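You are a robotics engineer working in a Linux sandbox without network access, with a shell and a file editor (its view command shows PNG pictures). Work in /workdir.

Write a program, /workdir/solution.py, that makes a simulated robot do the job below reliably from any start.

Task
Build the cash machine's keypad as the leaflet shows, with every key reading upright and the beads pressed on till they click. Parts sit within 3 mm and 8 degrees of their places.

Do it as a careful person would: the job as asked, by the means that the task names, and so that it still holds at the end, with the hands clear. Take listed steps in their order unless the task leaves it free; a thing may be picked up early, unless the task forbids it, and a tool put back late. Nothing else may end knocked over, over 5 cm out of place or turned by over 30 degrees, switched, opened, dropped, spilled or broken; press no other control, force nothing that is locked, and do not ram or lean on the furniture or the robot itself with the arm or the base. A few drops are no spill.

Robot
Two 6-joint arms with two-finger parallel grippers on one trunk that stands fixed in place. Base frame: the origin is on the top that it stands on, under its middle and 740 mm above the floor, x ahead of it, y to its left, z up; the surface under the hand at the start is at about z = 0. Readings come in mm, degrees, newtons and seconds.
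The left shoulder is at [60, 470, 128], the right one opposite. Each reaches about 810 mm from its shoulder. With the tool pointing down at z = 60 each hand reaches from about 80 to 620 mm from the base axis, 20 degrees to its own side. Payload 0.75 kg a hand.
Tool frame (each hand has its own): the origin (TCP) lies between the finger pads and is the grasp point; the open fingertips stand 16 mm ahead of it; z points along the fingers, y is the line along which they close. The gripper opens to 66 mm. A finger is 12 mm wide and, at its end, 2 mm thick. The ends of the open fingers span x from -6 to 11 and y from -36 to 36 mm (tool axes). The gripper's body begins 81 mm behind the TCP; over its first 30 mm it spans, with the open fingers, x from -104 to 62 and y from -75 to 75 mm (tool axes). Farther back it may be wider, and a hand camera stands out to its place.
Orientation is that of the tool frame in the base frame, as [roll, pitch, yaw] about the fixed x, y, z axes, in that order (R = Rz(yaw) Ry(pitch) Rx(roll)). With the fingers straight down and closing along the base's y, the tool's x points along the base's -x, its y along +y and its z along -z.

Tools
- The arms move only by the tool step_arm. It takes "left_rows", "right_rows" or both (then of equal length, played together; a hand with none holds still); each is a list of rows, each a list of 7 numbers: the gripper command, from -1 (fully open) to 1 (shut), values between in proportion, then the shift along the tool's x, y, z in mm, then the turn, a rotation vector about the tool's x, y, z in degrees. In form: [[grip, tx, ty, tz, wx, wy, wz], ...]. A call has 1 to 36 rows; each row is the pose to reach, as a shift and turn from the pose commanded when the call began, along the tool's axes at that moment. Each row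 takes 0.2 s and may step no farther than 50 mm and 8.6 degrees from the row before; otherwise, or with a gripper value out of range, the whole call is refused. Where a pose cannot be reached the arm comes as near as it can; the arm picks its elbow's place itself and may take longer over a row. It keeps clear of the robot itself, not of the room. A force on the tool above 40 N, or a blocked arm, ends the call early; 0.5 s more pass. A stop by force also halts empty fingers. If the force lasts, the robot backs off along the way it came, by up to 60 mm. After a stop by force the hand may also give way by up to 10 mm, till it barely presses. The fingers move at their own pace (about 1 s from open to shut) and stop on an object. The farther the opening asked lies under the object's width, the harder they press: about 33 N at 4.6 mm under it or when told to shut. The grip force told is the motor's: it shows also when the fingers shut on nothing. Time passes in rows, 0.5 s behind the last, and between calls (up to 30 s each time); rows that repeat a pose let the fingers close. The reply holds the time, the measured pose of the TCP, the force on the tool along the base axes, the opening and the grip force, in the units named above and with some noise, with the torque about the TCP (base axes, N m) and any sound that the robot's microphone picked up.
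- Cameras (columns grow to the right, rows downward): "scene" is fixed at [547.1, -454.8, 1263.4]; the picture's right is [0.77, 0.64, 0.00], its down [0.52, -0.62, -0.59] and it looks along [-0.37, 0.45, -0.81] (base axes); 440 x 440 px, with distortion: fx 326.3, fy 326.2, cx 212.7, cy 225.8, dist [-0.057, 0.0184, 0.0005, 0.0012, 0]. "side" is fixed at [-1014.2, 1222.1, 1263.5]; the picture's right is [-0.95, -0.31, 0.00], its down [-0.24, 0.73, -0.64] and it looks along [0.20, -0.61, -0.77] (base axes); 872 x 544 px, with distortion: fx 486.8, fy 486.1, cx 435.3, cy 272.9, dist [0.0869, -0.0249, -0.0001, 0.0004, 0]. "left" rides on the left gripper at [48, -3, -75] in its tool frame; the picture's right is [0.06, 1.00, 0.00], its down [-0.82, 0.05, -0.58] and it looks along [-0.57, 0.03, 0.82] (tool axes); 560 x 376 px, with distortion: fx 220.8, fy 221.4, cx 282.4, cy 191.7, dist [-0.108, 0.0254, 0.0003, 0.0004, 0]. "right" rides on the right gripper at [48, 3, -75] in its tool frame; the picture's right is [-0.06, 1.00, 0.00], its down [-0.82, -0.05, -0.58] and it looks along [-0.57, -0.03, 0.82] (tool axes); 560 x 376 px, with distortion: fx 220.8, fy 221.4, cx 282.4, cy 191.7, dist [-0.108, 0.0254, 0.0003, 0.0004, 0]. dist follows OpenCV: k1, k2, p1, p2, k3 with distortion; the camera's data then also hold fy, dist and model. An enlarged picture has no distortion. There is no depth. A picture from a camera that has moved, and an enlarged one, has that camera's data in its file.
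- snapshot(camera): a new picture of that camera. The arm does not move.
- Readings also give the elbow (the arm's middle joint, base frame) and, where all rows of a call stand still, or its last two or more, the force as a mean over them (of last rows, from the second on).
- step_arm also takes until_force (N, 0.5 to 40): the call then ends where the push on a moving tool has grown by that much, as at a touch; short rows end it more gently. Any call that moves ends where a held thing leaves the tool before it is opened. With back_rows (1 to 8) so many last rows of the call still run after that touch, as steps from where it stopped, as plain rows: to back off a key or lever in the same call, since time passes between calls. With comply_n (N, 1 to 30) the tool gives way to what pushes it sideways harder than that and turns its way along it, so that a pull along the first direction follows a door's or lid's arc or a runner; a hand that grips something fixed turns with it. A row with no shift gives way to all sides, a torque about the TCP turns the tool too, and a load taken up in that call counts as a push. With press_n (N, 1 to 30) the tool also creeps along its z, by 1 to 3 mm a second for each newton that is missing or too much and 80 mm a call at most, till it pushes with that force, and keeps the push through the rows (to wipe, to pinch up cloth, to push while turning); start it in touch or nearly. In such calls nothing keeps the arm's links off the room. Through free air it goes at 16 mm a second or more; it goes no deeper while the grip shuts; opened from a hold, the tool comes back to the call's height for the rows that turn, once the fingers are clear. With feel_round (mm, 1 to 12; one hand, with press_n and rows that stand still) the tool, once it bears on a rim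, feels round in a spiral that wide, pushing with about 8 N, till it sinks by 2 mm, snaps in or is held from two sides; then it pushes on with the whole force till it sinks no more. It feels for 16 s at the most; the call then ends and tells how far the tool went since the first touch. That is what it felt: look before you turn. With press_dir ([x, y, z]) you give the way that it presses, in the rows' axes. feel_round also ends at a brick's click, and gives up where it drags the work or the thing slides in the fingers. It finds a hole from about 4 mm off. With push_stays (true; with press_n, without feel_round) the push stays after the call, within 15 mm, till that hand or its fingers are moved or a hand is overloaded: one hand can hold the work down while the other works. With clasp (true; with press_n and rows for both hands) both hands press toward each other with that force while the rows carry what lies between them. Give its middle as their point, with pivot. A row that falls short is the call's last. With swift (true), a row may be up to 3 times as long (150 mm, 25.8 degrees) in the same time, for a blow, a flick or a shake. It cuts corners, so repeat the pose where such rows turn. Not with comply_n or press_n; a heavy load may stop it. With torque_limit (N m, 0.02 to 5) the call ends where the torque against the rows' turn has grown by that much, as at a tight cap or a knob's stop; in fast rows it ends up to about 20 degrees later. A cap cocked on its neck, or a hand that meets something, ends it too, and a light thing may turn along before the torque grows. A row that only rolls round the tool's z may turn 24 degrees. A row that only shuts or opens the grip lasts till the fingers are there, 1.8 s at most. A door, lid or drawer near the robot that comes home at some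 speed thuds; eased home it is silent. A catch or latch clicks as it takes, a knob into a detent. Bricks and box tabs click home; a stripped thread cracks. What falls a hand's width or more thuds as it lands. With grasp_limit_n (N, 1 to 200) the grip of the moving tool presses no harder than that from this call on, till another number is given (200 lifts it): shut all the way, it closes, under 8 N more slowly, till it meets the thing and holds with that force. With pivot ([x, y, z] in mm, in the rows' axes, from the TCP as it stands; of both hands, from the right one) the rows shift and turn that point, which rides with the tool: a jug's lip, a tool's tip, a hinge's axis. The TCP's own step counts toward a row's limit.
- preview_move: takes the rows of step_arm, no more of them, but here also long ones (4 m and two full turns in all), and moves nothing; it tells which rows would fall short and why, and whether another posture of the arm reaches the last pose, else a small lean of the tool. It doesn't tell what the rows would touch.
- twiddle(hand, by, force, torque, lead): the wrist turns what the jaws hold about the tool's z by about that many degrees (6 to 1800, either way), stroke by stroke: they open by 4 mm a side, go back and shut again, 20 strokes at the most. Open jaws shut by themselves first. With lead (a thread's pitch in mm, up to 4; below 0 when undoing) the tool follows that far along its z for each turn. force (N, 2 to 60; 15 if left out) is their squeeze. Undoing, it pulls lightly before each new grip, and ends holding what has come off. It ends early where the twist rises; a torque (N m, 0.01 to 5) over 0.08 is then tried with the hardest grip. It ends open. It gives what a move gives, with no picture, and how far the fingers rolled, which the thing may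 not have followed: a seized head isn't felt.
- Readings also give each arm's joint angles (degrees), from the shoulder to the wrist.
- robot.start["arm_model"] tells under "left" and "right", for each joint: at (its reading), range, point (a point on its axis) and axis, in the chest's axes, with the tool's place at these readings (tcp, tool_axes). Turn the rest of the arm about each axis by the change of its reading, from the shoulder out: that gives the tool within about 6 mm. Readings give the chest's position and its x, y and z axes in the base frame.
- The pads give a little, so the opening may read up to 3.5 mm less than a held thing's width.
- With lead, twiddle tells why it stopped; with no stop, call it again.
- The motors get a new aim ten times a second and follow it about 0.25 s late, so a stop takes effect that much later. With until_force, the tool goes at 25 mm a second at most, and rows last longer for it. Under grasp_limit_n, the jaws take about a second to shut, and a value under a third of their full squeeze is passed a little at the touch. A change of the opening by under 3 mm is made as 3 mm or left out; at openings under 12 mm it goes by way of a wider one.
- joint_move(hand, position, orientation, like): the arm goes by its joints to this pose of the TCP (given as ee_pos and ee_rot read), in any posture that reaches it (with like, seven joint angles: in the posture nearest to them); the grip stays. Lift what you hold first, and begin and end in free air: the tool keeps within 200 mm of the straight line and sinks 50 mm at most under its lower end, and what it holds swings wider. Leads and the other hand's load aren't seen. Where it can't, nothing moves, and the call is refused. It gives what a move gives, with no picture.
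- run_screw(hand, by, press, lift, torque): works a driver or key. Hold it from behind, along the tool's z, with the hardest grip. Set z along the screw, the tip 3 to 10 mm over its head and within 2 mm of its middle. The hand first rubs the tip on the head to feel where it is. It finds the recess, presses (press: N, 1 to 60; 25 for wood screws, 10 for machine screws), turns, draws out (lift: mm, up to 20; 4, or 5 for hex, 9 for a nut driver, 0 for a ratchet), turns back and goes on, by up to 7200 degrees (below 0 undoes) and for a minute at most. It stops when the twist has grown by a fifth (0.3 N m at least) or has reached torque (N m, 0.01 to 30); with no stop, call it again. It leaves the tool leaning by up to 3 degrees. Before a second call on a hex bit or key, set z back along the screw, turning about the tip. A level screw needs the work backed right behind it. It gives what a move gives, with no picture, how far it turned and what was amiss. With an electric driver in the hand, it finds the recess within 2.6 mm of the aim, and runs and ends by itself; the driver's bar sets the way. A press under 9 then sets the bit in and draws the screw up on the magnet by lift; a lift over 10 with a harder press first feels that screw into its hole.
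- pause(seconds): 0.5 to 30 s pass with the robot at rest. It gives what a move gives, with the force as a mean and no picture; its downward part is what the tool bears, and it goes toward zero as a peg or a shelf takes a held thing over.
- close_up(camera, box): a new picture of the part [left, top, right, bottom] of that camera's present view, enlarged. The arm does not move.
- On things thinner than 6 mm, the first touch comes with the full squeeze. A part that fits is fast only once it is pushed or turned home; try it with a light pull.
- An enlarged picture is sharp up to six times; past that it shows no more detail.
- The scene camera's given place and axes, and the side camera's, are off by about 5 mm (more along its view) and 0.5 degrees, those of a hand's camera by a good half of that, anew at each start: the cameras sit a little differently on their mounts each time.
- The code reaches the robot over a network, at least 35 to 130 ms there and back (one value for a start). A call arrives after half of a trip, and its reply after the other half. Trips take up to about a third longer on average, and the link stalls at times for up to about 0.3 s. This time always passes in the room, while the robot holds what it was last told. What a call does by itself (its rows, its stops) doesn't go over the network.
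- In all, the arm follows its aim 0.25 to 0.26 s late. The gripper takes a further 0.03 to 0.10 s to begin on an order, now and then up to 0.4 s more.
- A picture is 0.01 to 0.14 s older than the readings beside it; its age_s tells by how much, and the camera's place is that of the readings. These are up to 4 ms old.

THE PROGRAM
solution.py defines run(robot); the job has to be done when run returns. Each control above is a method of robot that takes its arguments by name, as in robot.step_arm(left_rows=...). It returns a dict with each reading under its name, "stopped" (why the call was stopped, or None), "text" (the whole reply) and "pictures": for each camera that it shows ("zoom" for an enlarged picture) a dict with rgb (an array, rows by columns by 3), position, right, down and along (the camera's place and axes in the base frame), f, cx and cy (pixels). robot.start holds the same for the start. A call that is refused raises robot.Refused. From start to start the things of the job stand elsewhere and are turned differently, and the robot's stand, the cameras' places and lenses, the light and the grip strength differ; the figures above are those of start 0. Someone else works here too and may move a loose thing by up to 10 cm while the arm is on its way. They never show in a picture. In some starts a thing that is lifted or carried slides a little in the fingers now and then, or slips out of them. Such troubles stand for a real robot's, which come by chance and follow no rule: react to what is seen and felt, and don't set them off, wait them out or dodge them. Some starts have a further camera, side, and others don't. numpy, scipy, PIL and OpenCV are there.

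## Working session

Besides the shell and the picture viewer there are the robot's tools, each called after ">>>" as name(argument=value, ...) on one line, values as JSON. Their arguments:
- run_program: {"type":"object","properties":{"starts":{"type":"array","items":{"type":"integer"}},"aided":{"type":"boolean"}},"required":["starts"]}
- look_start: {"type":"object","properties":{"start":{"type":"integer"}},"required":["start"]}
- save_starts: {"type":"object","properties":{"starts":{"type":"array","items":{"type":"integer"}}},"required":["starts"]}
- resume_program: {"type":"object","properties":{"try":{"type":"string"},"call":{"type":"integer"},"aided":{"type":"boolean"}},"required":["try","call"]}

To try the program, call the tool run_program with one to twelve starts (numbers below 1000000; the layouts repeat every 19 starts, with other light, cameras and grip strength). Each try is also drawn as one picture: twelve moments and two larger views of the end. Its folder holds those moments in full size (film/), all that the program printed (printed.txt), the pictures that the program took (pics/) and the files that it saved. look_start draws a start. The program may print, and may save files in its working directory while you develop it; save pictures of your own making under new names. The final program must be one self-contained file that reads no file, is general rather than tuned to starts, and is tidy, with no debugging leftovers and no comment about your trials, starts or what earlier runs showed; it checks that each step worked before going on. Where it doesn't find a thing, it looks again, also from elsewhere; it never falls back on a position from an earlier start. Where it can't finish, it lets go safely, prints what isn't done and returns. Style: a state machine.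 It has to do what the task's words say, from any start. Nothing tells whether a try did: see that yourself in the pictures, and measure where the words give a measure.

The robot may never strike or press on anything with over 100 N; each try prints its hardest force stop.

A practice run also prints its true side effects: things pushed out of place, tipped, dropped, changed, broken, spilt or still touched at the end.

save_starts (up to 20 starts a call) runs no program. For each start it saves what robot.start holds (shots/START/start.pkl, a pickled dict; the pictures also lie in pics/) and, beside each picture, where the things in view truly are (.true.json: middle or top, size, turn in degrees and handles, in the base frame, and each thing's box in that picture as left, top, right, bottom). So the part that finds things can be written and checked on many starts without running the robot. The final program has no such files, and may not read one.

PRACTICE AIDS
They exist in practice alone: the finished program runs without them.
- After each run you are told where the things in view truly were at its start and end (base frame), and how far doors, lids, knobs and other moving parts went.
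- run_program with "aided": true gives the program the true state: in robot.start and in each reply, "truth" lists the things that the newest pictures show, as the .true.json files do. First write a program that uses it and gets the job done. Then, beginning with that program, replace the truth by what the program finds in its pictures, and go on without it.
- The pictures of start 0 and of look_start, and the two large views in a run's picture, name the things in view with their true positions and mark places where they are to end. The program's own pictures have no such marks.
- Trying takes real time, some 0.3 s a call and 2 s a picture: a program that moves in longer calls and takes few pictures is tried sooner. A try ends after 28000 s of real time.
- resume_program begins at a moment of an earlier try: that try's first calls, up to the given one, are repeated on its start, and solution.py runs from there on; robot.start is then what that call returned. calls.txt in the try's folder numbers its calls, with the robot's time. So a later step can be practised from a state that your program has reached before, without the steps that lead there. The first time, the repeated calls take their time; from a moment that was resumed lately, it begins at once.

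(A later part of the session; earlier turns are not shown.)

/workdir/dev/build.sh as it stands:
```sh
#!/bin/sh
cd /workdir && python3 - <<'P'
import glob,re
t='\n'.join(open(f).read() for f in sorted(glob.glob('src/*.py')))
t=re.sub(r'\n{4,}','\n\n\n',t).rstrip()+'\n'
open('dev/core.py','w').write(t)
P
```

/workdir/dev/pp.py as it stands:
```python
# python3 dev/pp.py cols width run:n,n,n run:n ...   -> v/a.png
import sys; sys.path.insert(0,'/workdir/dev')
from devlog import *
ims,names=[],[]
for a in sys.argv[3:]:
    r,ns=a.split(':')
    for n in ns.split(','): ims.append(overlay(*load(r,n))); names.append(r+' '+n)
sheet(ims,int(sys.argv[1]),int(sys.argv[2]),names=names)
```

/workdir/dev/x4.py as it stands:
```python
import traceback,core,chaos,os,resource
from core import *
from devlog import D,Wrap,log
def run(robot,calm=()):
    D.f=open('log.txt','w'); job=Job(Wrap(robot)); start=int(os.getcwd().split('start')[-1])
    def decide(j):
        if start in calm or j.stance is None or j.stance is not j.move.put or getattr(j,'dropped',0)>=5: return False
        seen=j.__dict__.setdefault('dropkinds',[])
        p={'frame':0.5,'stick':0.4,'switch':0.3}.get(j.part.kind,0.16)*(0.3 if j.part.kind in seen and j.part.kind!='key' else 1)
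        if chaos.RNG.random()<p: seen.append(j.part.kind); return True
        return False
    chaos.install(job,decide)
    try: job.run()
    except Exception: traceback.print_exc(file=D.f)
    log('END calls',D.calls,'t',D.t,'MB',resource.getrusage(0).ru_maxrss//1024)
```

```bash
cd /workdir; sed -n 1435,1475p runs/029_start49/log.txt | grep -vE "pic " | cut -c1-260; echo; sed -n 1292,1306p runs/025_start202/log.txt | cut -c1-260; echo; sed -n 230,247p runs/025_start214/log.txt | cut -c1-260; echo; sed -n 360,376p runs/028_start2/log.txt | cut -c1-260
```

```text
   refit key 0.98 1.00 1.00 [-0.2 0.4 0.3 -0.3 -0.5 0.2]
CHECK 9 0 [-0.2 0.4 0.3 -0.3 -0.5 0.2]
== CHOOSE 9 call 967 t 1556 cpu 227
 move confirm right final cost 26.33 lean 20.00 6.83 gaps 7 7 caution 1.00
== PICK confirm call 977 t 1556 cpu 227
   berth 12 28 627
   err left 0 17 [13.0 -5.0 3.7 -14.1 -0.7 14.5] [-1.6 0.5 0.2]
   berth 12 28 159
   err right 0 7 [-3.2 0.1 -1.2 1.9 -2.5 -4.6] [1.1 1.1 0.4]
   glance right True [0.0 0.0 -0.0 0.3 0.0 0.0] [56.0 -25.0 146.0 -4.0 64.0 39.0]
   refit confirm 0.99 1.00 0.99 [0.3 0.0 -0.8 -0.5 -0.1 -0.3]
   read confirm 0.93
   err right 0 4 [-1.0 0.1 0.0 0.5 -3.1 -0.6] [0.6 0.8 -0.1]
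TROUBLE a move of the right arm was cut short
== RECOVER confirm call 984 t 1569 cpu 228
   err right 0 6 [-4.1 1.9 5.5 0.2 -2.8 -4.7] [-0.6 -2.9 -3.0]
== CHOOSE confirm call 985 t 1572 cpu 228
 move confirm right final cost 51.47 lean 20.00 6.55 gaps 7 7 caution 1.00
== PICK confirm call 997 t 1572 cpu 229
   berth 12 28 2
   err right 0 2 [-0.2 6.1 1.4 -1.9 0.0 0.5] [-0.3 -1.6 -2.3]
   glance right True [0.0 0.0 -0.0 -0.1 0.2 0.2] [56.0 -25.0 147.0 -4.0 64.0 40.0]
   refit confirm 1.00 1.00 0.99 [-0.2 -0.4 -0.1 0.0 -0.1 -0.2]
   read confirm 0.94
   err right 0 4 [-1.3 5.1 -0.0 -0.2 -1.0 0.8] [0.1 -0.5 -1.5]
TROUBLE a move of the right arm was cut short
== RECOVER confirm call 1003 t 1580 cpu 229
   err right 0 6 [1.9 -3.0 9.2 -1.4 -3.6 0.2] [-2.3 -3.3 -3.1]
== CHOOSE confirm call 1004 t 1582 cpu 229
 move confirm right [188.5 -307.7 18.5] cost 55.96 lean 40.00 24.21 gaps 7 7 caution 1.00
== PICK confirm call 1016 t 1582 cpu 230
   berth 12 28 41
   err right 0 5 [2.0 2.7 4.1 -2.0 -3.3 3.2] [-1.3 -1.4 -2.4]
   glance right True [-0.1 -0.0 0.0 0.0 -0.2 0.0] [45.0 -7.0 136.0 3.0 74.0 26.0]
   refit confirm 0.98 1.00 0.98 [-0.0 1.4 -0.2 -0.0 0.1 -0.1]
   read confirm 0.90

   TEXT ['head pan, tilt: [-16.8, 60.8]']
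   TEXT ['head pan, tilt: [-16.8, 60.8]']
   err right 0 9 [1.1 -7.8 -1.9 -3.3 0.6 3.4] [1.2 1.7 3.6]
   glance right True [-0.0 -0.0 0.0 0.2 -0.3 -0.4] [71.0 -32.0 153.0 -25.0 53.0 110.0]
   refit key 0.99 1.00 0.99 [0.9 0.9 0.7 -0.2 0.2 -0.8]
      pic 132 call 642
   read 7 0.99
   TEXT ['head pan, tilt: [-16.8, 60.8]']
   err right 0 4 [-4.1 -0.5 0.9 -1.3 -6.5 -1.8] [1.3 0.8 -0.0]
   TEXT ['head pan, tilt: [-16.8, 60.8]']
   err right 0 4 [4.0 -4.8 -0.6 -0.9 5.7 5.6] [-0.4 -0.0 1.8]
   TEXT ['head pan, tilt: [-16.8, 60.8]']
TROUBLE a move of the right arm was cut short
== RECOVER 7 call 645 t 906 cpu 81
   TEXT ['head pan, tilt: [-16.8, 60.8]']

   refit stick 0.91 0.70 0.91 [-1.5 0.5 -0.2 2.2 -1.5 -7.7]
      pic 34 call 189
== CHOOSE stick call 189 t 285 cpu 35
 move stick left [427.6 32.4 18.3] cost 100.03 lean -62.00 28.00 gaps 7 7 caution 1.00
== PICK stick call 189 t 285 cpu 35
   err left 0 2 [0.6 -0.9 1.0 -1.5 0.7 2.0] [-0.4 0.3 0.3]
   glance left True [0.0 -0.0 0.0 0.0 -0.3 -0.1] [-34.0 24.0 94.0 -29.0 50.0 -105.0]
   refit stick 0.86 0.70 0.91 [-3.2 -2.3 0.2 0.5 -0.4 0.2]
      pic 35 call 193
   err left 0 4 [1.9 -1.2 -1.9 -0.8 4.0 -0.0] [0.8 0.6 2.0]
   err left 0 5 [7.2 -14.1 -5.2 -6.9 10.1 1.2] [5.0 0.9 15.6]
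   err left 0 4 [5.8 -14.6 -4.4 -5.5 6.0 -3.5] [5.3 0.1 15.7]
   err left 0 4 [5.0 -14.2 -4.9 -4.7 3.7 -4.7] [5.8 -0.5 15.6]
   STOPPED stopped in row 6 (left hand): the force on the tool passed its limit at 40 N (the readings are from after the stop); the commanded pose is now the measured one
   TEXT ['stops so far: 1, the hardest at 40 N', 'stopped in row 6 (left hand): the force on the tool passed its limit at 40 N (the readings are from after the stop); the commanded pose is now the measured one']
TROUBLE a move of the left arm was cut short
== RECOVER stick call 198 t 298 cpu 36
   TEXT ['stops so far: 1, the hardest at 40 N']

   glance left True [-0.0 -0.0 0.0 0.0 0.1 -0.1] [-48.0 20.0 94.0 -1.0 67.0 35.0]
   refit stick 1.00 0.64 1.00 [0.0 0.0 0.1 -0.0 0.1 0.0]
      pic 45 call 221
   TEXT ['head pan, tilt: [-5.0, 60.8]']
   err left 0 4 [-0.6 4.7 -3.8 1.2 0.2 -0.6] [1.0 -1.2 -1.8]
   TEXT ['head pan, tilt: [-5.0, 60.8]']
   err left 0 4 [0.1 -8.2 -6.4 -0.4 10.6 3.2] [1.0 -1.2 9.1]
   TEXT ['head pan, tilt: [-5.0, 60.8]']
   err left 0 3 [0.1 -10.3 -3.0 -0.5 5.7 4.4] [1.0 -1.2 9.1]
   TEXT ['head pan, tilt: [-5.0, 60.8]']
   err left 0 3 [0.2 -11.2 -1.8 -0.3 3.9 4.4] [1.1 -1.1 9.2]
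   TEXT ['head pan, tilt: [-5.0, 60.8]']
   err left 0 3 [0.5 -11.7 -1.0 -0.9 2.8 5.0] [1.1 -1.1 9.2]
   STOPPED stopped in row 5 (left hand): the force on the tool passed its limit at 41 N (the readings are from after the stop); the commanded pose is now the measured one
   TEXT ['head pan, tilt: [-5.0, 60.8]', 'stops so far: 1, the hardest at 41 N', 'stopped in row 5 (left hand): the force on the tool passed its limit at 41 N (the readings are from after the stop); the commanded pose is now the measured one']
TROUBLE a move of the left arm was cut short
== RECOVER stick call 227 t 340 cpu 47
```

```bash
cd /workdir; cat src/b_kin.py; sed -n 50,74p src/i_plan.py
```

```text
# ---------------------------------------------------------------- arm kinematics

SHOULDER = {"left": np.array([60.0, 470, 128]), "right": np.array([60.0, -470, 128])}
UPPER_ARM = np.array([60.0, 0, 300])
FOREARM = 300.0
HAND = 199.7
REACH = 597.0
JOINT_LOW = np.array([-120.0, -80, 5, -100, 12, -171])
JOINT_HIGH = np.array([120.0, 66, 165, 100, 122, 171])
JOINT_STIFFNESS = np.array([5000.0, 5000, 6200, 3000, 3000, 3000])
WAIST_LIMIT = 75.0
FOOT_GUARD = np.array([(0.0, 0, 2, 124), (-76, 0, -141, 152), (0, 34, -51, 153), (0, -34, -51, 153)])
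DOWN = np.diag([-1.0, 1, -1])
FLANGE = turn(Y * -90) @ DOWN


def links(side, q):
    """Axis and a point on it for each joint, and the tool's pose."""
    waist = turn(Z * q[0])
    elbow = SHOULDER[side] + waist @ turn(Y * q[1]) @ UPPER_ARM
    forearm = waist @ turn(Y * (q[1] + q[2] - 90))
    wrist = elbow + forearm[:, 0] * FOREARM
    rolled = forearm @ turn(X * q[3])
    axes = rolled @ turn(Y * q[4]) @ turn(X * q[5]) @ FLANGE
    joints = [(Z, SHOULDER[side]), (waist[:, 1], SHOULDER[side]), (waist[:, 1], elbow),
              (forearm[:, 0], wrist), (rolled[:, 1], wrist), (axes[:, 2], wrist)]
    return joints, pose(wrist + HAND * axes[:, 2], axes)


def tool_at(side, q):
    return links(side, q)[1]


def joints_for(side, tool):
    """Elbow-up joint angles for a tool pose (or an array of them), and how far the wrist is from the shoulder."""
    x, y, z = np.moveaxis(tool[..., :3, 3] - HAND * tool[..., :3, 2] - SHOULDER[side], -1, 0)
    upper, stretch = norm(UPPER_ARM), np.sqrt(x * x + y * y + z * z)
    span = np.clip(stretch, 20.0, upper + FOREARM - 1e-3)
    waist, rise = np.arctan2(y, x), np.arctan2(z, np.hypot(x, y))
    at_shoulder = np.arccos((upper ** 2 + span ** 2 - FOREARM ** 2) / (2 * upper * span))
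    pitch = np.arccos((FOREARM ** 2 + span ** 2 - upper ** 2) / (2 * FOREARM * span)) - rise
    shoulder = np.pi / 2 - rise - at_shoulder - math.atan2(UPPER_ARM[0], UPPER_ARM[2])
    rows = np.moveaxis(tool[..., :3, :3] @ FLANGE.T, (-2, -1), (0, 1))
    outward, across = np.cos(waist) * rows[0] + np.sin(waist) * rows[1], np.cos(waist) * rows[1] - np.sin(waist) * rows[0]
    along, up = np.cos(pitch) * outward - np.sin(pitch) * rows[2], np.sin(pitch) * outward + np.cos(pitch) * rows[2]
    angles = (waist, shoulder, pitch + np.pi / 2 - shoulder,
              np.arctan2(across[0], -up[0]), np.arccos(np.clip(along[0], -1, 1)), np.arctan2(along[1], along[2]))
    return np.degrees(np.stack(angles, -1)), stretch


def room(side, q, stretch):
    """Degrees (or the like) that postures keep from the arm's limits; negative beyond them."""
    joints = np.minimum(q - JOINT_LOW, JOINT_HIGH - q).min(-1)
    waist = WAIST_LIMIT + np.sign(SHOULDER[side][1]) * q[..., 0]
    return np.minimum(np.minimum(joints, waist), (REACH - stretch) / 3)


def foot_room(side, tool):
    """Roughly how far hands keep from the zone that the robot guards round the arm's own foot."""
    foot = np.einsum("...ij,...i->...j", tool[..., :3, :3], (*SHOULDER[side][:2], 27) - tool[..., :3, 3])
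    return (np.linalg.norm(foot[..., None, :] - FOOT_GUARD[:, :3], axis=-1) - FOOT_GUARD[:, 3]).min(-1)
                log('   berth', spread, midway, round(way[-1]))  #dbg
                return legs if places[0, 2] > tools[0, 2, 3] + 4 else legs[1:], min(speed, 24) if len(load) else speed
    raise Trouble("no free way for the %s arm" % arm.side)


def viewpoints(arms, point, terrain, toward, busy, nearest):
    """Arms and tool poses from which a camera sees the point well, the best first.
    The camera lies in the direction toward, or steeply above."""
    options = []
    for arm, yaw, lean in itertools.product(arms, range(0, 360, 30), (-20, 0, 20, 35)):
        axes = turn(Z * yaw) @ turn(Y * -lean) @ DOWN
        for aside, distance in ((0, 75), (-50, 70), (40, 75), (0, 125), (-70, 120), (-100, 190), (0, 200)):
            tool = pose(point - axes @ (aside, 0, distance), axes)
            q, stretch = joints_for(arm.side, tool)
            if distance >= nearest and room(arm.side, q, stretch) > 0 and foot_room(arm.side, tool) > 25:
                sight = apply(tool, arm.mount[:3, 3]) - point
                off = abs(angle(sight, Z) - 20) if toward is None else angle(sight, toward)
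                cost = off + 0.12 * norm(sight) + 0.05 * np.abs(q - arm.q).max() + 0.1 * abs(lean)
                options.append((cost + (0 if arm is busy else 12), arm, tool))
    points = np.concatenate(hand_points(FULL_OPENING))
    for _, arm, tool in sorted(options, key=lambda option: option[0]):
        ray = np.linspace(point + 10 * Z, apply(tool, arm.mount[:3, 3]), 12)[3:]
        if terrain.clearance(apply(tool, points), 12, TRAVEL_FLOOR) > 14 and terrain.clearance(ray, 0) > 0 \
                and arm.room(tool) > 2:
            yield arm, tool
```

```bash
cd /workdir
cat > solution.py <<'E'
import sys
sys.path.insert(0,'/workdir/dev')
import x4
def run(robot): x4.run(robot,())
E
sh dev/build.sh
```

```text
(no output)
```

>>> run_program(starts=[220,221,222,223,224,226,227,228,230,231])

```text
start 220: the program ran to its end; ended at 1373 s after 949 calls; force stops 0; side effects: none; picture: runs/030_start220/film.png
truly, at the start (base frame, mm): push switch middle [388.0, -172.0, 16.0], turned -164.0 degrees; spring stick middle [358.0, 148.0, 16.0], turned -90.0 degrees; key frame middle [350.0, -315.0, 23.0], turned -90.0 degrees; number one key middle [280.0, 322.0, 19.0], turned -66.0 degrees; number two key middle [89.0, -213.0, 11.0], turned 88.0 degrees; number three key middle [420.0, 252.0, 19.0], turned 95.0 degrees; number four key middle [190.0, 296.0, 19.0], turned 158.0 degrees; number five key middle [220.0, -431.0, 19.0], turned 153.0 degrees; number six key middle [190.0, 175.0, 19.0], turned 37.0 degrees; number seven key middle [239.0, -252.0, 19.0], turned 133.0 degrees; number eight key middle [311.0, 201.0, 19.0], turned -70.0 degrees; number nine key middle [427.0, 51.0, 19.0], turned 11.0 degrees; cancel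 key middle [260.0, 172.0, 19.0], turned -21.0 degrees; confirm key middle [155.0, -348.0, 16.0], turned -159.0 degrees; red bead middle [466.0, -95.0, 8.0], turned 73.0 degrees; red bead middle [457.0, -133.0, 8.0], turned 66.0 degrees
truly, at the end (base frame, mm): spring stick middle [280.0, -115.0, 22.0], turned -90.0 degrees; key frame middle [282.0, -59.0, 35.0], turned -90.0 degrees; number one key middle [319.0, 7.0, 43.0], turned -90.0 degrees; number two key middle [319.0, -32.0, 43.0], turned -90.0 degrees; number three key middle [320.0, -69.0, 43.0], turned -90.0 degrees; number four key middle [282.0, 7.0, 43.0], turned -90.0 degrees; number five key middle [282.0, -31.0, 43.0], turned -90.0 degrees; number six key middle [281.0, -70.0, 43.0], turned -90.0 degrees; number seven key middle [243.0, 6.0, 43.0], turned -90.0 degrees; number eight key middle [244.0, -31.0, 43.0], turned -90.0 degrees; number nine key middle [244.0, -69.0, 43.0], turned -90.0 degrees; cancel key middle [313.0, -115.0, 41.0], turned -90.0 degrees; confirm key middle [257.0, -115.0, 41.0], turned -90.0 degrees; red bead middle [281.0, -152.0, 46.0], turned -7.0 degrees; red bead middle [343.0, 30.0, 46.0], turned 126.0 degrees; yellow painting t-shirt middle [305.0, 471.0, 35.0], its own corners (two of the hem, then the upper outer ends) [[309.0, 552.0, 2.0], [328.0, 476.0, 1.0], [207.0, 455.0, 1.0], [378.0, 532.0, 3.0]], the middle of its top edge [252.0, 379.0, 2.0], 17% lying open
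Trouble at stick: something is in the fingers' way
Trouble at stick: something is in the fingers' way
Trouble at stick: the fingers did not close on the stick
Trouble at stick: chaos
Trouble at bead 1: chaos
Trouble at 7: chaos
Trouble at 7: chaos
Trouble at confirm: a move of the right arm was cut short
The keypad is built.

start 221: the program ran to its end; ended at 1744 s after 1211 calls; force stops 0; side effects: none; picture: runs/030_start221/film.png
truly, at the start (base frame, mm): push switch middle [474.0, -188.0, 16.0], turned 159.0 degrees; spring stick middle [407.0, 115.0, 16.0], turned -90.0 degrees; key frame middle [400.0, -365.0, 23.0], turned -90.0 degrees; number one key middle [502.0, 167.0, 16.0], turned -32.0 degrees; number two key middle [128.0, -173.0, 11.0], turned -97.0 degrees; number three key middle [271.0, 251.0, 19.0], turned -174.0 degrees; number four key middle [351.0, 154.0, 19.0], turned 82.0 degrees; number five key middle [193.0, -466.0, 13.0], turned -87.0 degrees; number six key middle [441.0, 276.0, 19.0], turned 6.0 degrees; number seven key middle [205.0, -332.0, 15.0], turned 60.0 degrees; number eight key middle [277.0, 58.0, 19.0], turned -147.0 degrees; number nine key middle [355.0, 67.0, 19.0], turned -164.0 degrees; cancel key middle [322.0, 234.0, 19.0], turned -162.0 degrees; confirm key middle [265.0, -336.0, 19.0], turned -179.0 degrees; red bead middle [484.0, 67.0, 16.0], turned -89.0 degrees; red bead middle [451.0, 57.0, 16.0], turned 46.0 degrees
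truly, at the end (base frame, mm): push switch middle [298.0, -165.0, 22.0], turned 0.0 degrees; spring stick middle [328.0, -166.0, 22.0], turned -90.0 degrees; key frame middle [331.0, -109.0, 35.0], turned -90.0 degrees; number one key middle [369.0, -44.0, 43.0], turned -90.0 degrees; number two key middle [370.0, -82.0, 43.0], turned -90.0 degrees; number three key middle [369.0, -120.0, 43.0], turned -90.0 degrees; number four key middle [332.0, -43.0, 43.0], turned -90.0 degrees; number five key middle [332.0, -81.0, 43.0], turned -90.0 degrees; number six key middle [331.0, -119.0, 43.0], turned -90.0 degrees; number seven key middle [294.0, -43.0, 43.0], turned -90.0 degrees; number eight key middle [293.0, -81.0, 43.0], turned -90.0 degrees; number nine key middle [293.0, -118.0, 43.0], turned -90.0 degrees; cancel key middle [363.0, -164.0, 41.0], turned -90.0 degrees; confirm key middle [307.0, -164.0, 41.0], turned -90.0 degrees; red bead middle [269.0, -19.0, 46.0], turned 175.0 degrees; red bead middle [330.0, -202.0, 46.0], turned -171.0 degrees
Trouble at switch: chaos
Trouble at stick: chaos
Trouble at frame: chaos
Trouble at 3: the fingers sit too low on the key
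Trouble at 3: chaos
The keypad is built.

start 222: the program ran to its end; ended at 1669 s after 1163 calls; force stops 0; side effects: none; picture: runs/030_start222/film.png
truly, at the start (base frame, mm): push switch middle [354.0, 42.0, 16.0], turned -174.0 degrees; spring stick middle [407.0, 115.0, 16.0], turned -90.0 degrees; key frame middle [400.0, -365.0, 23.0], turned -90.0 degrees; number one key middle [314.0, 291.0, 15.0], turned 34.0 degrees; number two key middle [160.0, -334.0, 11.0], turned 56.0 degrees; number three key middle [326.0, 126.0, 19.0], turned 179.0 degrees; number four key middle [505.0, 212.0, 16.0], turned 52.0 degrees; number five key middle [199.0, -472.0, 11.0], turned -87.0 degrees; number six key middle [432.0, 253.0, 19.0], turned -140.0 degrees; number seven key middle [200.0, -213.0, 14.0], turned 51.0 degrees; number eight key middle [233.0, 145.0, 19.0], turned -86.0 degrees; number nine key middle [479.0, 24.0, 19.0], turned 59.0 degrees; cancel key middle [339.0, 189.0, 19.0], turned -118.0 degrees; confirm key middle [210.0, -428.0, 17.0], turned -87.0 degrees; red bead middle [509.0, -63.0, 8.0], turned 95.0 degrees; red bead middle [510.0, -160.0, 8.0], turned -178.0 degrees
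truly, at the end (base frame, mm): push switch middle [299.0, -165.0, 22.0], turned 90.0 degrees; spring stick middle [329.0, -165.0, 22.0], turned -90.0 degrees; key frame middle [331.0, -109.0, 35.0], turned -90.0 degrees; number one key middle [369.0, -44.0, 43.0], turned -90.0 degrees; number two key middle [369.0, -81.0, 43.0], turned -90.0 degrees; number three key middle [369.0, -119.0, 43.0], turned -90.0 degrees; number four key middle [331.0, -43.0, 43.0], turned -90.0 degrees; number five key middle [331.0, -81.0, 43.0], turned -90.0 degrees; number six key middle [331.0, -120.0, 43.0], turned -91.0 degrees; number seven key middle [293.0, -43.0, 43.0], turned -90.0 degrees; number eight key middle [293.0, -82.0, 43.0], turned -90.0 degrees; number nine key middle [293.0, -120.0, 43.0], turned -90.0 degrees; cancel key middle [362.0, -165.0, 41.0], turned -90.0 degrees; confirm key middle [306.0, -165.0, 41.0], turned -90.0 degrees; red bead middle [331.0, -201.0, 46.0], turned -22.0 degrees; red bead middle [269.0, -19.0, 46.0], turned -39.0 degrees
Trouble at stick: chaos
Trouble at frame: chaos
Trouble at frame: chaos
Trouble at 5: chaos
Trouble at 7: chaos
The keypad is built.

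start 223: the program ran to its end; ended at 2108 s after 1460 calls; force stops 0; side effects: none; picture: runs/030_start223/film.png
truly, at the start (base frame, mm): push switch middle [403.0, 34.0, 16.0], turned -155.0 degrees; spring stick middle [469.0, 136.0, 16.0], turned -177.0 degrees; key frame middle [400.0, -365.0, 23.0], turned -90.0 degrees; number one key middle [325.0, 74.0, 19.0], turned -177.0 degrees; number three key middle [410.0, 183.0, 19.0], turned 103.0 degrees; number four key middle [220.0, 79.0, 19.0], turned 23.0 degrees; number five key middle [246.0, -455.0, 19.0], turned 132.0 degrees; number six key middle [189.0, 117.0, 13.0], turned 20.0 degrees; number seven key middle [292.0, -252.0, 19.0], turned 127.0 degrees; number eight key middle [198.0, 171.0, 14.0], turned 117.0 degrees; number nine key middle [441.0, -159.0, 19.0], turned -96.0 degrees; cancel key middle [458.0, 287.0, 17.0], turned -179.0 degrees; confirm key middle [207.0, -356.0, 17.0], turned 147.0 degrees; red bead middle [508.0, -51.0, 8.0], turned -86.0 degrees; red bead middle [486.0, 29.0, 16.0], turned 72.0 degrees; red bead middle [435.0, -26.0, 16.0], turned 105.0 degrees
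truly, at the end (base frame, mm): push switch middle [299.0, -166.0, 22.0], turned 180.0 degrees; spring stick middle [330.0, -165.0, 22.0], turned -90.0 degrees; key frame middle [331.0, -109.0, 35.0], turned -90.0 degrees; number one key middle [369.0, -44.0, 43.0], turned -90.0 degrees; number two key middle [370.0, -80.0, 43.0], turned -90.0 degrees; number three key middle [369.0, -120.0, 43.0], turned -90.0 degrees; number four key middle [331.0, -43.0, 43.0], turned -90.0 degrees; number five key middle [332.0, -81.0, 43.0], turned -91.0 degrees; number six key middle [332.0, -119.0, 43.0], turned -90.0 degrees; number seven key middle [294.0, -43.0, 43.0], turned -90.0 degrees; number eight key middle [293.0, -80.0, 43.0], turned -90.0 degrees; number nine key middle [294.0, -118.0, 43.0], turned -90.0 degrees; cancel key middle [363.0, -165.0, 41.0], turned -90.0 degrees; confirm key middle [307.0, -165.0, 41.0], turned -90.0 degrees; red bead middle [331.0, -202.0, 46.0], turned -109.0 degrees; red bead middle [269.0, -20.0, 46.0], turned -38.0 degrees
Trouble at bead 2: chaos
Trouble at 3: chaos
The keypad is built.

start 224: the program ran to its end; ended at 1488 s after 1002 calls; force stops 0; side effects: none; picture: runs/030_start224/film.png
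truly, at the start (base frame, mm): push switch middle [508.0, 143.0, 11.0], turned -72.0 degrees; spring stick middle [406.0, 165.0, 16.0], turned -90.0 degrees; key frame middle [400.0, -315.0, 23.0], turned -90.0 degrees; number one key middle [441.0, 303.0, 19.0], turned -90.0 degrees; number two key middle [149.0, -125.0, 11.0], turned -19.0 degrees; number three key middle [228.0, 251.0, 19.0], turned 129.0 degrees; number four key middle [389.0, 298.0, 19.0], turned 102.0 degrees; number five key middle [327.0, -445.0, 19.0], turned 167.0 degrees; number six key middle [297.0, 323.0, 19.0], turned -146.0 degrees; number seven key middle [201.0, -155.0, 11.0], turned 90.0 degrees; number eight key middle [219.0, 79.0, 19.0], turned 60.0 degrees; number nine key middle [451.0, 117.0, 19.0], turned 109.0 degrees; cancel key middle [298.0, 231.0, 19.0], turned 130.0 degrees; confirm key middle [199.0, -373.0, 16.0], turned -72.0 degrees; red bead middle [430.0, 51.0, 16.0], turned 122.0 degrees; red bead middle [446.0, -88.0, 16.0], turned -149.0 degrees
truly, at the end (base frame, mm): push switch middle [299.0, -116.0, 22.0], turned -180.0 degrees; spring stick middle [330.0, -115.0, 22.0], turned -90.0 degrees; key frame middle [331.0, -60.0, 35.0], turned -90.0 degrees; number one key middle [370.0, 6.0, 43.0], turned -90.0 degrees; number two key middle [370.0, -32.0, 43.0], turned -90.0 degrees; number three key middle [370.0, -70.0, 43.0], turned -90.0 degrees; number four key middle [331.0, 7.0, 43.0], turned -90.0 degrees; number five key middle [332.0, -31.0, 43.0], turned -90.0 degrees; number six key middle [332.0, -70.0, 43.0], turned -90.0 degrees; number seven key middle [293.0, 7.0, 43.0], turned -90.0 degrees; number eight key middle [294.0, -32.0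, 43.0], turned -90.0 degrees; number nine key middle [293.0, -69.0, 43.0], turned -90.0 degrees; cancel key middle [362.0, -117.0, 41.0], turned -90.0 degrees; confirm key middle [306.0, -117.0, 41.0], turned -90.0 degrees; red bead middle [393.0, 31.0, 46.0], turned -67.0 degrees; red bead middle [269.0, 31.0, 46.0], turned -111.0 degrees
Trouble at switch: the fingers sit too low on the switch
Trouble at switch: chaos
Trouble at stick: chaos
The keypad is built.

start 226: the program ran to its end; ended at 1243 s after 881 calls; force stops 0; side effects: none; picture: runs/030_start226/film.png
truly, at the start (base frame, mm): push switch middle [403.0, -45.0, 16.0], turned 149.0 degrees; spring stick middle [357.0, 215.0, 16.0], turned -90.0 degrees; key frame middle [350.0, -265.0, 23.0], turned -90.0 degrees; number one key middle [182.0, 125.0, 19.0], turned 48.0 degrees; number two key middle [241.0, -155.0, 19.0], turned 106.0 degrees; number three key middle [158.0, 199.0, 16.0], turned 134.0 degrees; number four key middle [224.0, 283.0, 19.0], turned -176.0 degrees; number five key middle [187.0, -312.0, 19.0], turned -59.0 degrees; number six key middle [204.0, 359.0, 19.0], turned 110.0 degrees; number seven key middle [94.0, -88.0, 11.0], turned -55.0 degrees; number eight key middle [253.0, 365.0, 19.0], turned -49.0 degrees; number nine key middle [322.0, 146.0, 19.0], turned 159.0 degrees; cancel key middle [158.0, 311.0, 17.0], turned 78.0 degrees; confirm key middle [162.0, -250.0, 18.0], turned -91.0 degrees; red bead middle [383.0, -87.0, 16.0], turned -20.0 degrees; keypad base middle [280.0, -10.0, 29.0], turned -90.0 degrees
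truly, at the end (base frame, mm): spring stick middle [279.0, -66.0, 22.0], turned -90.0 degrees; key frame middle [281.0, -9.0, 35.0], turned -90.0 degrees; number one key middle [320.0, 57.0, 43.0], turned -90.0 degrees; number two key middle [320.0, 19.0, 43.0], turned -90.0 degrees; number three key middle [319.0, -19.0, 43.0], turned -90.0 degrees; number four key middle [282.0, 57.0, 43.0], turned -90.0 degrees; number five key middle [281.0, 19.0, 43.0], turned -90.0 degrees; number six key middle [281.0, -19.0, 43.0], turned -90.0 degrees; number seven key middle [244.0, 58.0, 43.0], turned -90.0 degrees; number eight key middle [243.0, 20.0, 43.0], turned -90.0 degrees; number nine key middle [244.0, -18.0, 43.0], turned -90.0 degrees; cancel key middle [311.0, -65.0, 41.0], turned -90.0 degrees; confirm key middle [255.0, -64.0, 41.0], turned -90.0 degrees; red bead middle [343.0, 81.0, 46.0], turned -111.0 degrees; red bead middle [281.0, -101.0, 46.0], turned 53.0 degrees; red bead middle [219.0, 81.0, 46.0], turned 54.0 degrees
Trouble at switch: chaos
Trouble at frame: chaos
Trouble at 1: chaos
Trouble at 6: chaos
The keypad is built.

start 227: the program ran to its end; ended at 1448 s after 998 calls; force stops 0; side effects: none; picture: runs/030_start227/film.png
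truly, at the start (base frame, mm): push switch middle [508.0, -11.0, 11.0], turned -83.0 degrees; spring stick middle [407.0, 215.0, 16.0], turned -90.0 degrees; key frame middle [400.0, -265.0, 23.0], turned -90.0 degrees; number one key middle [250.0, 167.0, 19.0], turned -111.0 degrees; number two key middle [216.0, -83.0, 19.0], turned 136.0 degrees; number three key middle [277.0, 283.0, 19.0], turned 65.0 degrees; number four key middle [480.0, 317.0, 19.0], turned 31.0 degrees; number five key middle [241.0, -302.0, 19.0], turned -93.0 degrees; number six key middle [305.0, 358.0, 19.0], turned 81.0 degrees; number seven key middle [140.0, -59.0, 11.0], turned -58.0 degrees; number eight key middle [493.0, 259.0, 19.0], turned 136.0 degrees; number nine key middle [521.0, 20.0, 13.0], turned 79.0 degrees; cancel key middle [357.0, 269.0, 19.0], turned 38.0 degrees; confirm key middle [248.0, -382.0, 19.0], turned -109.0 degrees; red bead middle [440.0, 161.0, 16.0], turned 118.0 degrees; red bead middle [487.0, 188.0, 16.0], turned 0.0 degrees
truly, at the end (base frame, mm): push switch middle [299.0, -65.0, 22.0], turned -90.0 degrees; spring stick middle [328.0, -66.0, 22.0], turned -90.0 degrees; key frame middle [331.0, -11.0, 35.0], turned -90.0 degrees; number one key middle [369.0, 56.0, 43.0], turned -90.0 degrees; number two key middle [369.0, 17.0, 43.0], turned -90.0 degrees; number three key middle [370.0, -20.0, 43.0], turned -90.0 degrees; number four key middle [332.0, 56.0, 43.0], turned -90.0 degrees; number five key middle [332.0, 18.0, 43.0], turned -90.0 degrees; number six key middle [332.0, -20.0, 43.0], turned -90.0 degrees; number seven key middle [293.0, 56.0, 43.0], turned -91.0 degrees; number eight key middle [293.0, 18.0, 43.0],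 turned -90.0 degrees; number nine key middle [294.0, -20.0, 43.0], turned -90.0 degrees; cancel key middle [363.0, -66.0, 41.0], turned -91.0 degrees; confirm key middle [306.0, -66.0, 41.0], turned -90.0 degrees; red bead middle [330.0, -102.0, 46.0], turned -127.0 degrees; red bead middle [269.0, 80.0, 46.0], turned 114.0 degrees
Trouble at stick: chaos
Trouble at frame: chaos
Trouble at bead 1: chaos
Trouble at 2: chaos
Trouble at 2: chaos
The keypad is built.

start 228: the program ran to its end; ended at 1475 s after 992 calls; force stops 0; side effects: none; picture: runs/030_start228/film.png
truly, at the start (base frame, mm): push switch middle [336.0, 220.0, 16.0], turned -101.0 degrees; spring stick middle [425.0, 252.0, 23.0], turned -102.0 degrees; key frame middle [350.0, -215.0, 23.0], turned -90.0 degrees; number one key middle [205.0, 401.0, 19.0], turned 33.0 degrees; number two key middle [103.0, 18.0, 11.0], turned -165.0 degrees; number three key middle [172.0, 67.0, 19.0], turned 1.0 degrees; number four key middle [458.0, 322.0, 15.0], turned 127.0 degrees; number five key middle [229.0, -210.0, 19.0], turned 42.0 degrees; number six key middle [142.0, 141.0, 13.0], turned 78.0 degrees; number seven key middle [94.0, -117.0, 11.0], turned -172.0 degrees; number eight key middle [331.0, 387.0, 19.0], turned -135.0 degrees; number nine key middle [399.0, 56.0, 19.0], turned 159.0 degrees; cancel key middle [418.0, 418.0, 19.0], turned 44.0 degrees; confirm key middle [169.0, -251.0, 19.0], turned 87.0 degrees; red bead middle [406.0, 205.0, 16.0], turned 13.0 degrees; red bead middle [403.0, -72.0, 16.0], turned 109.0 degrees
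truly, at the end (base frame, mm): push switch middle [249.0, -16.0, 22.0], turned -180.0 degrees; spring stick middle [279.0, -17.0, 22.0], turned -90.0 degrees; key frame middle [281.0, 41.0, 35.0], turned -90.0 degrees; number one key middle [320.0, 106.0, 43.0], turned -90.0 degrees; number two key middle [319.0, 68.0, 43.0], turned -90.0 degrees; number three key middle [319.0, 30.0, 43.0], turned -90.0 degrees; number four key middle [282.0, 106.0, 43.0], turned -90.0 degrees; number five key middle [281.0, 69.0, 43.0], turned -90.0 degrees; number six key middle [281.0, 31.0, 43.0], turned -90.0 degrees; number seven key middle [243.0, 107.0, 43.0], turned -91.0 degrees; number eight key middle [244.0, 69.0, 43.0], turned -90.0 degrees; number nine key middle [243.0, 30.0, 43.0], turned -90.0 degrees; cancel key middle [312.0, -15.0, 41.0], turned -90.0 degrees; confirm key middle [256.0, -15.0, 41.0], turned -90.0 degrees; red bead middle [342.0, 130.0, 46.0], turned -157.0 degrees; red bead middle [281.0, -52.0, 46.0], turned -37.0 degrees
Trouble at stick: chaos
Trouble at frame: chaos
Trouble at 6: chaos
Trouble at 6: chaos
Trouble at 9: chaos
The keypad is built.

start 230: the program ran to its end; ended at 2041 s after 1409 calls; force stops 0; side effects: none; picture: runs/030_start230/film.png
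truly, at the start (base frame, mm): push switch middle [429.0, 1.0, 16.0], turned 124.0 degrees; spring stick middle [342.0, 183.0, 16.0], turned -174.0 degrees; key frame middle [350.0, -315.0, 23.0], turned -90.0 degrees; number one key middle [287.0, 205.0, 19.0], turned 48.0 degrees; number two key middle [88.0, -91.0, 11.0], turned 79.0 degrees; number three key middle [275.0, 74.0, 19.0], turned 90.0 degrees; number four key middle [276.0, 356.0, 13.0], turned 159.0 degrees; number five key middle [144.0, -329.0, 13.0], turned -104.0 degrees; number six key middle [138.0, 233.0, 13.0], turned -87.0 degrees; number seven key middle [142.0, -220.0, 13.0], turned -106.0 degrees; number eight key middle [360.0, 377.0, 11.0], turned -18.0 degrees; number nine key middle [459.0, 148.0, 14.0], turned -98.0 degrees; cancel key middle [443.0, 273.0, 19.0], turned 52.0 degrees; confirm key middle [229.0, -424.0, 19.0], turned 71.0 degrees; red bead middle [454.0, -189.0, 8.0], turned -128.0 degrees; red bead middle [415.0, -141.0, 16.0], turned -44.0 degrees
truly, at the end (base frame, mm): push switch middle [248.0, -116.0, 22.0], turned 0.0 degrees; spring stick middle [279.0, -115.0, 22.0], turned -90.0 degrees; key frame middle [281.0, -60.0, 35.0], turned -90.0 degrees; number one key middle [319.0, 6.0, 43.0], turned -90.0 degrees; number two key middle [319.0, -32.0, 43.0], turned -90.0 degrees; number three key middle [319.0, -70.0, 43.0], turned -90.0 degrees; number four key middle [281.0, 6.0, 43.0], turned -90.0 degrees; number five key middle [281.0, -32.0, 43.0], turned -90.0 degrees; number six key middle [282.0, -70.0, 43.0], turned -90.0 degrees; number seven key middle [243.0, 6.0, 43.0], turned -90.0 degrees; number eight key middle [244.0, -33.0, 43.0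], turned -90.0 degrees; number nine key middle [243.0, -70.0, 43.0], turned -90.0 degrees; cancel key middle [312.0, -116.0, 41.0], turned -90.0 degrees; confirm key middle [256.0, -117.0, 41.0], turned -90.0 degrees; red bead middle [280.0, -152.0, 46.0], turned 142.0 degrees; red bead middle [342.0, 30.0, 46.0], turned 23.0 degrees
Trouble at frame: chaos
Trouble at bead 1: chaos
Trouble at 1: chaos
Trouble at 5: chaos
Trouble at 6: chaos
The keypad is built.

start 231: the program ran to its end; ended at 1724 s after 1112 calls; force stops 0; side effects: none; picture: runs/030_start231/film.png
truly, at the start (base frame, mm): push switch middle [458.0, -4.0, 16.0], turned -109.0 degrees; spring stick middle [406.0, 115.0, 16.0], turned -90.0 degrees; key frame middle [400.0, -365.0, 23.0], turned -90.0 degrees; number one key middle [518.0, 147.0, 13.0], turned 160.0 degrees; number two key middle [138.0, -241.0, 11.0], turned -2.0 degrees; number three key middle [220.0, 55.0, 19.0], turned -172.0 degrees; number four key middle [438.0, 179.0, 19.0], turned -139.0 degrees; number five key middle [270.0, -385.0, 19.0], turned -87.0 degrees; number six key middle [269.0, 164.0, 19.0], turned 20.0 degrees; number seven key middle [139.0, -182.0, 11.0], turned 50.0 degrees; number eight key middle [346.0, 184.0, 19.0], turned 133.0 degrees; number nine key middle [373.0, 70.0, 19.0], turned 84.0 degrees; cancel key middle [211.0, -52.0, 18.0], turned 87.0 degrees; confirm key middle [233.0, -433.0, 19.0], turned 78.0 degrees; red bead middle [514.0, -114.0, 8.0], turned -96.0 degrees; red bead middle [444.0, -128.0, 16.0], turned -139.0 degrees
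truly, at the end (base frame, mm): push switch middle [299.0, -166.0, 22.0], turned 90.0 degrees; spring stick middle [329.0, -165.0, 22.0], turned -90.0 degrees; key frame middle [330.0, -111.0, 35.0], turned -90.0 degrees; number one key middle [369.0, -44.0, 43.0], turned -90.0 degrees; number two key middle [369.0, -83.0, 43.0], turned -90.0 degrees; number three key middle [369.0, -121.0, 43.0], turned -90.0 degrees; number four key middle [331.0, -45.0, 43.0], turned -90.0 degrees; number five key middle [331.0, -83.0, 43.0], turned -90.0 degrees; number six key middle [331.0, -120.0, 43.0], turned -90.0 degrees; number seven key middle [293.0, -45.0, 43.0], turned -90.0 degrees; number eight key middle [293.0, -83.0, 43.0], turned -90.0 degrees; number nine key middle [293.0, -120.0, 43.0], turned -90.0 degrees; cancel key middle [361.0, -166.0, 41.0], turned -90.0 degrees; confirm key middle [305.0, -168.0, 41.0], turned -90.0 degrees; red bead middle [330.0, -202.0, 46.0], turned -80.0 degrees; red bead middle [392.0, -20.0, 46.0], turned 23.0 degrees
Trouble at switch: chaos
Trouble at switch: chaos
Trouble at stick: chaos
Trouble at frame: chaos
Trouble at bead 3: chaos
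The keypad is built.
```

```bash
cd /workdir; rm -rf /tmp/src_030; cp -r src /tmp/src_030; grep -n -E "stick" runs/030_start220/log.txt | head -20 | cut -c1-170; awk '/== PICK stick/{f=1} f{print} /CHAOS/{if(f)exit}' runs/030_start220/log.txt | grep -vE "berth|TEXT" | cut -c1-150 | head -90
```

```text
134:   shapes [('stick', np.float64(0.77))]
141:   stick [0.95, 0.38, 0.32, 0.42]
143:  found stick stick [395.1 149.8 15.4] yaw 0.03 tilt 0.03
285: move stick left [428.4 -47.7 15.5] cost 44.09 lean -20.00 20.03 gaps 7 7 caution 1.00
286:== PICK stick call 175 t 248 cpu 36
292:   refit stick 0.78 0.68 0.00 [-0.0 -0.0 -1.3 -0.3 -7.0 -0.0]
294:   refit stick 0.95 0.71 0.05 [2.8 -26.7 3.1 7.9 1.3 -8.8]
305:   shapes [('stick', np.float64(0.42))]
312:   stick [0.62, 0.32, 0.4, 0.41]
314:  found stick stick [369.0 164.8 17.0] yaw 3.86 tilt 90.00
315:== CHOOSE stick call 196 t 283 cpu 41
316: move stick left [388.4 92.3 18.3] cost 102.77 lean -62.00 28.00 gaps 7 7 caution 1.00
317:== PICK stick call 196 t 283 cpu 42
321:   refit stick 0.58 0.71 0.94 [0.0 -0.0 -0.3 0.3 0.4 0.0]
323:   refit stick 0.69 0.71 0.93 [1.9 -2.2 0.3 0.4 0.8 1.0]
337:== RECOVER stick call 209 t 310 cpu 43
339:== CHOOSE stick call 210 t 312 cpu 43
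340: move stick left [368.4 92.3 18.3] cost 107.44 lean 62.00 28.00 gaps 7 7 caution 1.00
341:== PICK stick call 210 t 312 cpu 45
345:   refit stick 0.56 0.87 0.90 [-0.0 -0.0 -0.6 0.1 0.1 -0.0]
== PICK stick call 175 t 248 cpu 36
   err right 0 22 [-9.5 -3.6 1.9 9.0 -0.6 -10.6] [-0.9 -0.8 0.3]
   err left 0 11 [-1.2 3.0 1.1 -0.4 2.5 0.1] [-1.8 0.8 -3.1]
   glance left True [0.0 0.0 -0.0 -0.1 -0.0 -0.3] [-52.0 17.0 102.0 19.0 52.0 -65.0]
   refit stick 0.78 0.68 0.00 [-0.0 -0.0 -1.3 -0.3 -7.0 -0.0]
      pic 38 call 181
   refit stick 0.95 0.71 0.05 [2.8 -26.7 3.1 7.9 1.3 -8.8]
      pic 39 call 181
 identify [371.4 149.7 18.0]
   err left 0 3 [-0.4 2.5 2.4 2.3 -2.1 -3.8] [-0.2 0.6 -3.0]
   glance left True [0.0 -0.0 -0.0 0.1 -0.2 0.3] [-51.0 15.0 98.0 18.0 57.0 -61.0]
      pic 40 call 185
   err left 0 22 [0.1 10.2 -10.9 0.8 5.6 0.6] [1.5 -1.2 -3.3]
   glance left True [-0.0 -0.0 -0.1 -0.2 0.2 -0.2] [-48.0 41.0 58.0 3.0 102.0 -169.0]
      pic 41 call 189
   shapes [('stick', np.float64(0.42))]
   err left 0 7 [1.6 2.6 -2.0 -0.8 0.7 1.3] [1.0 0.2 -1.1]
   glance left True [-0.1 0.0 0.1 -0.1 -0.1 -0.1] [-54.0 27.0 81.0 10.0 89.0 -147.0]
   err left 0 34 [0.6 -2.0 -0.9 1.6 1.1 -3.7] [0.6 0.4 1.6]
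   glance left True [0.0 -0.0 -0.0 -0.1 -0.3 0.0] [-37.0 4.0 115.0 -22.0 50.0 64.0]
   stick [0.62, 0.32, 0.4, 0.41]
      pic 42 call 196
  found stick stick [369.0 164.8 17.0] yaw 3.86 tilt 90.00
== CHOOSE stick call 196 t 283 cpu 41
 move stick left [388.4 92.3 18.3] cost 102.77 lean -62.00 28.00 gaps 7 7 caution 1.00
== PICK stick call 196 t 283 cpu 42
   err left 0 33 [0.5 0.6 0.5 -1.8 0.5 1.2] [-0.3 0.1 -0.5]
   glance left True [-0.1 0.0 -0.1 -0.1 -0.2 0.1] [-32.0 9.0 116.0 -35.0 44.0 -104.0]
   refit stick 0.58 0.71 0.94 [0.0 -0.0 -0.3 0.3 0.4 0.0]
      pic 43 call 201
   refit stick 0.69 0.71 0.93 [1.9 -2.2 0.3 0.4 0.8 1.0]
      pic 44 call 201
   err left 0 4 [0.4 -1.7 0.9 -0.8 2.1 2.4] [-0.8 0.3 0.9]
   err left 0 4 [4.3 -7.6 -3.1 -5.4 5.9 1.7] [2.7 -0.3 7.6]
   err left 0 3 [3.4 -7.5 -3.8 -3.1 5.1 -2.8] [2.9 -0.6 7.6]
   BLOCKED [0.8 0.2 -0.5 -3.1 0.8 -7.7]
   at grasp [-0.8 -0.2 0.5 3.1 -0.8 7.7]
   err left 0 3 [-2.2 6.8 -1.0 1.1 0.5 1.1] [-1.6 -0.8 -4.5]
   err left 0 2 [-2.5 2.6 2.2 -0.2 -2.3 3.3] [-2.0 -0.5 -2.9]
   err left 0 4 [2.6 -8.7 -1.9 -2.2 0.8 0.4] [3.2 -0.4 7.6]
   err left 0 3 [2.3 -8.0 -2.2 -2.4 -0.2 -3.9] [3.4 -0.7 7.3]
   BLOCKED [0.7 0.6 -0.7 -3.7 0.9 -7.5]
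   at grasp [-0.7 -0.6 0.7 3.7 -0.9 7.5]
TROUBLE something is in the fingers' way
== RECOVER stick call 209 t 310 cpu 43
   err left 0 6 [-4.7 6.5 3.1 4.5 -3.9 0.8] [-2.9 -0.5 -6.6]
== CHOOSE stick call 210 t 312 cpu 43
 move stick left [368.4 92.3 18.3] cost 107.44 lean 62.00 28.00 gaps 7 7 caution 1.00
== PICK stick call 210 t 312 cpu 45
   err left 0 33 [-1.4 5.9 3.5 1.2 -1.7 2.4] [-2.3 0.9 -6.1]
   glance left True [0.1 -0.0 0.0 -0.2 0.1 0.2] [-32.0 10.0 115.0 -34.0 44.0 75.0]
   refit stick 0.56 0.87 0.90 [-0.0 -0.0 -0.6 0.1 0.1 -0.0]
      pic 45 call 215
   refit stick 0.73 0.88 0.91 [-10.3 0.1 -0.2 0.2 -0.1 -0.4]
      pic 46 call 215
== CHOOSE stick call 215 t 323 cpu 46
 move stick left [368.4 92.3 18.3] cost 112.20 lean 62.00 38.23 gaps 7 7 caution 1.00
== PICK stick call 215 t 323 cpu 47
   err left 0 3 [-1.2 4.1 -2.4 0.1 2.4 2.1] [-0.5 -1.2 -1.5]
   glance left True [0.1 -0.0 -0.0 -0.1 0.1 0.1] [-27.0 9.0 120.0 -54.0 43.0 97.0]
   refit stick 0.72 0.87 0.86 [-0.8 3.0 -4.0 0.4 -3.8 -2.6]
      pic 47 call 219
   err left 0 4 [0.6 3.6 0.8 4.2 1.9 -2.9] [-1.5 1.5 -3.5]
   err left 0 2 [0.4 0.9 0.1 -1.9 -0.5 4.4] [0.3 -0.0 -0.5]
   err left 0 4 [8.0 -8.9 -2.4 -4.8 5.6 -8.2] [5.2 1.8 8.8]
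   err left 0 3 [6.8 -8.2 -3.2 -5.0 4.2 -7.5] [5.4 1.0 8.6]
   BLOCKED [0.9 0.0 -1.3 -5.6 -0.7 -8.7]
   at grasp [-0.9 -0.0 1.3 5.6 0.7 8.7]
   err left 0 3 [-7.3 2.6 1.1 3.4 -4.4 -1.1] [-3.5 -2.6 -3.3]
   err left 0 2 [-4.4 2.7 1.0 2.9 -3.1 3.1] [-2.3 -1.2 -3.1]
   err left 0 4 [4.8 -8.6 -3.9 -0.2 7.6 -10.3] [3.3 0.3 8.7]
   err left 0 3 [4.6 -8.6 -2.4 -6.6 4.3 -4.6] [3.9 -0.3 8.7]
   BLOCKED [1.0 0.1 -1.0 -4.0 0.6 -8.8]
   at grasp [-1.0 -0.1 1.0 4.0 -0.6 8.8]
TROUBLE something is in the fingers' way
== RECOVER stick call 228 t 342 cpu 47
   err left 0 6 [-6.8 8.4 3.7 5.4 -7.0 6.8] [-4.0 -1.1 -9.1]
== CHOOSE stick call 229 t 344 cpu 47
 move stick left [388.4 92.3 18.3] cost 132.89 lean -62.00 39.10 gaps 7 7 caution 1.00
== PICK stick call 229 t 344 cpu 48
   err left 0 33 [-2.5 7.0 4.8 1.9 -4.8 6.7] [-3.1 0.8 -7.7]
   glance left True [-0.0 -0.0 0.0 -0.2 -0.1 -0.1] [-25.0 14.0 117.0 -53.0 49.0 -80.0]
   refit stick 0.79 0.85 0.82 [7.8 -6.8 5.5 -0.1 0.7 12.0]
      pic 48 call 234
== CHOOSE stick call 234 t 355 cpu 49
 move stick left [368.4 92.3 18.3] cost 108.94 lean 62.00 31.53 gaps 7 7 caution 1.00
== PICK stick call 234 t 355 cpu 50
   err left 0 2 [-2.2 4.1 2.6 0.9 -4.9 5.2] [-1.3 0.1 -4.5]
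   err left 0 32 [-1.7 1.7 1.3 3.5 -0.7 0.9] [-1.3 0.2 -2.3]
   glance left True [0.0 -0.0 -0.1 -0.2 0.2 -0.0] [-33.0 6.0 119.0 -38.0 39.0 79.0]
```

```bash
cd /workdir; python3 dev/pp.py 3 420 030_start220:38,40,41,42,43,45; awk '/== PICK stick call 234/{f=1} f{print} /CHAOS/{if(f)exit}' runs/030_start220/log.txt | grep -vE "berth|TEXT|err|glance" | cut -c1-150 | head -50
```

```text
== PICK stick call 234 t 355 cpu 50
   refit stick 0.72 0.88 0.71 [-9.5 4.1 -2.3 2.0 -5.2 0.2]
      pic 49 call 240
== CHOOSE stick call 240 t 367 cpu 51
 move stick left [388.4 92.3 18.3] cost 108.60 lean -62.00 40.62 gaps 7 7 caution 1.00
== PICK stick call 240 t 367 cpu 52
   refit stick 0.69 0.59 0.73 [14.4 -8.8 3.8 -2.9 5.8 4.1]
      pic 50 call 245
   at grasp [0.1 -0.1 -0.3 -0.6 -0.2 -0.2]
   shut 0.00 30
TROUBLE the fingers did not close on the stick
== RECOVER stick call 251 t 389 cpu 53
 identify [344.7 166.7 18.0]
      pic 51 call 256
      pic 52 call 259
   shapes [('stick', np.float64(0.71))]
   stick [0.92, 0.51, 0.28, 0.46]
      pic 53 call 266
  found stick stick [369.4 164.1 15.4] yaw 4.19 tilt 0.04
== CHOOSE stick call 266 t 414 cpu 57
 move stick left [428.4 -47.7 15.5] cost 44.40 lean -20.00 20.04 gaps 7 7 caution 1.00
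== PICK stick call 266 t 414 cpu 58
   refit stick 1.00 0.70 1.00 [-0.0 0.0 0.0 -0.3 -0.0 0.0]
      pic 54 call 270
   at grasp [0.1 0.2 0.1 -0.2 -0.3 0.2]
   shut 17.10 18
   unslid 0.98 0.96 [-0.1 0.4 -0.1 0.7 0.0 -0.2]
      pic 55 call 276
   in hand [0.1 0.2 0.1 -0.7 -0.0 0.7]
== STAGE stick call 276 t 430 cpu 59
CHAOS drop stick [429.2 -47.5 58.1]
```

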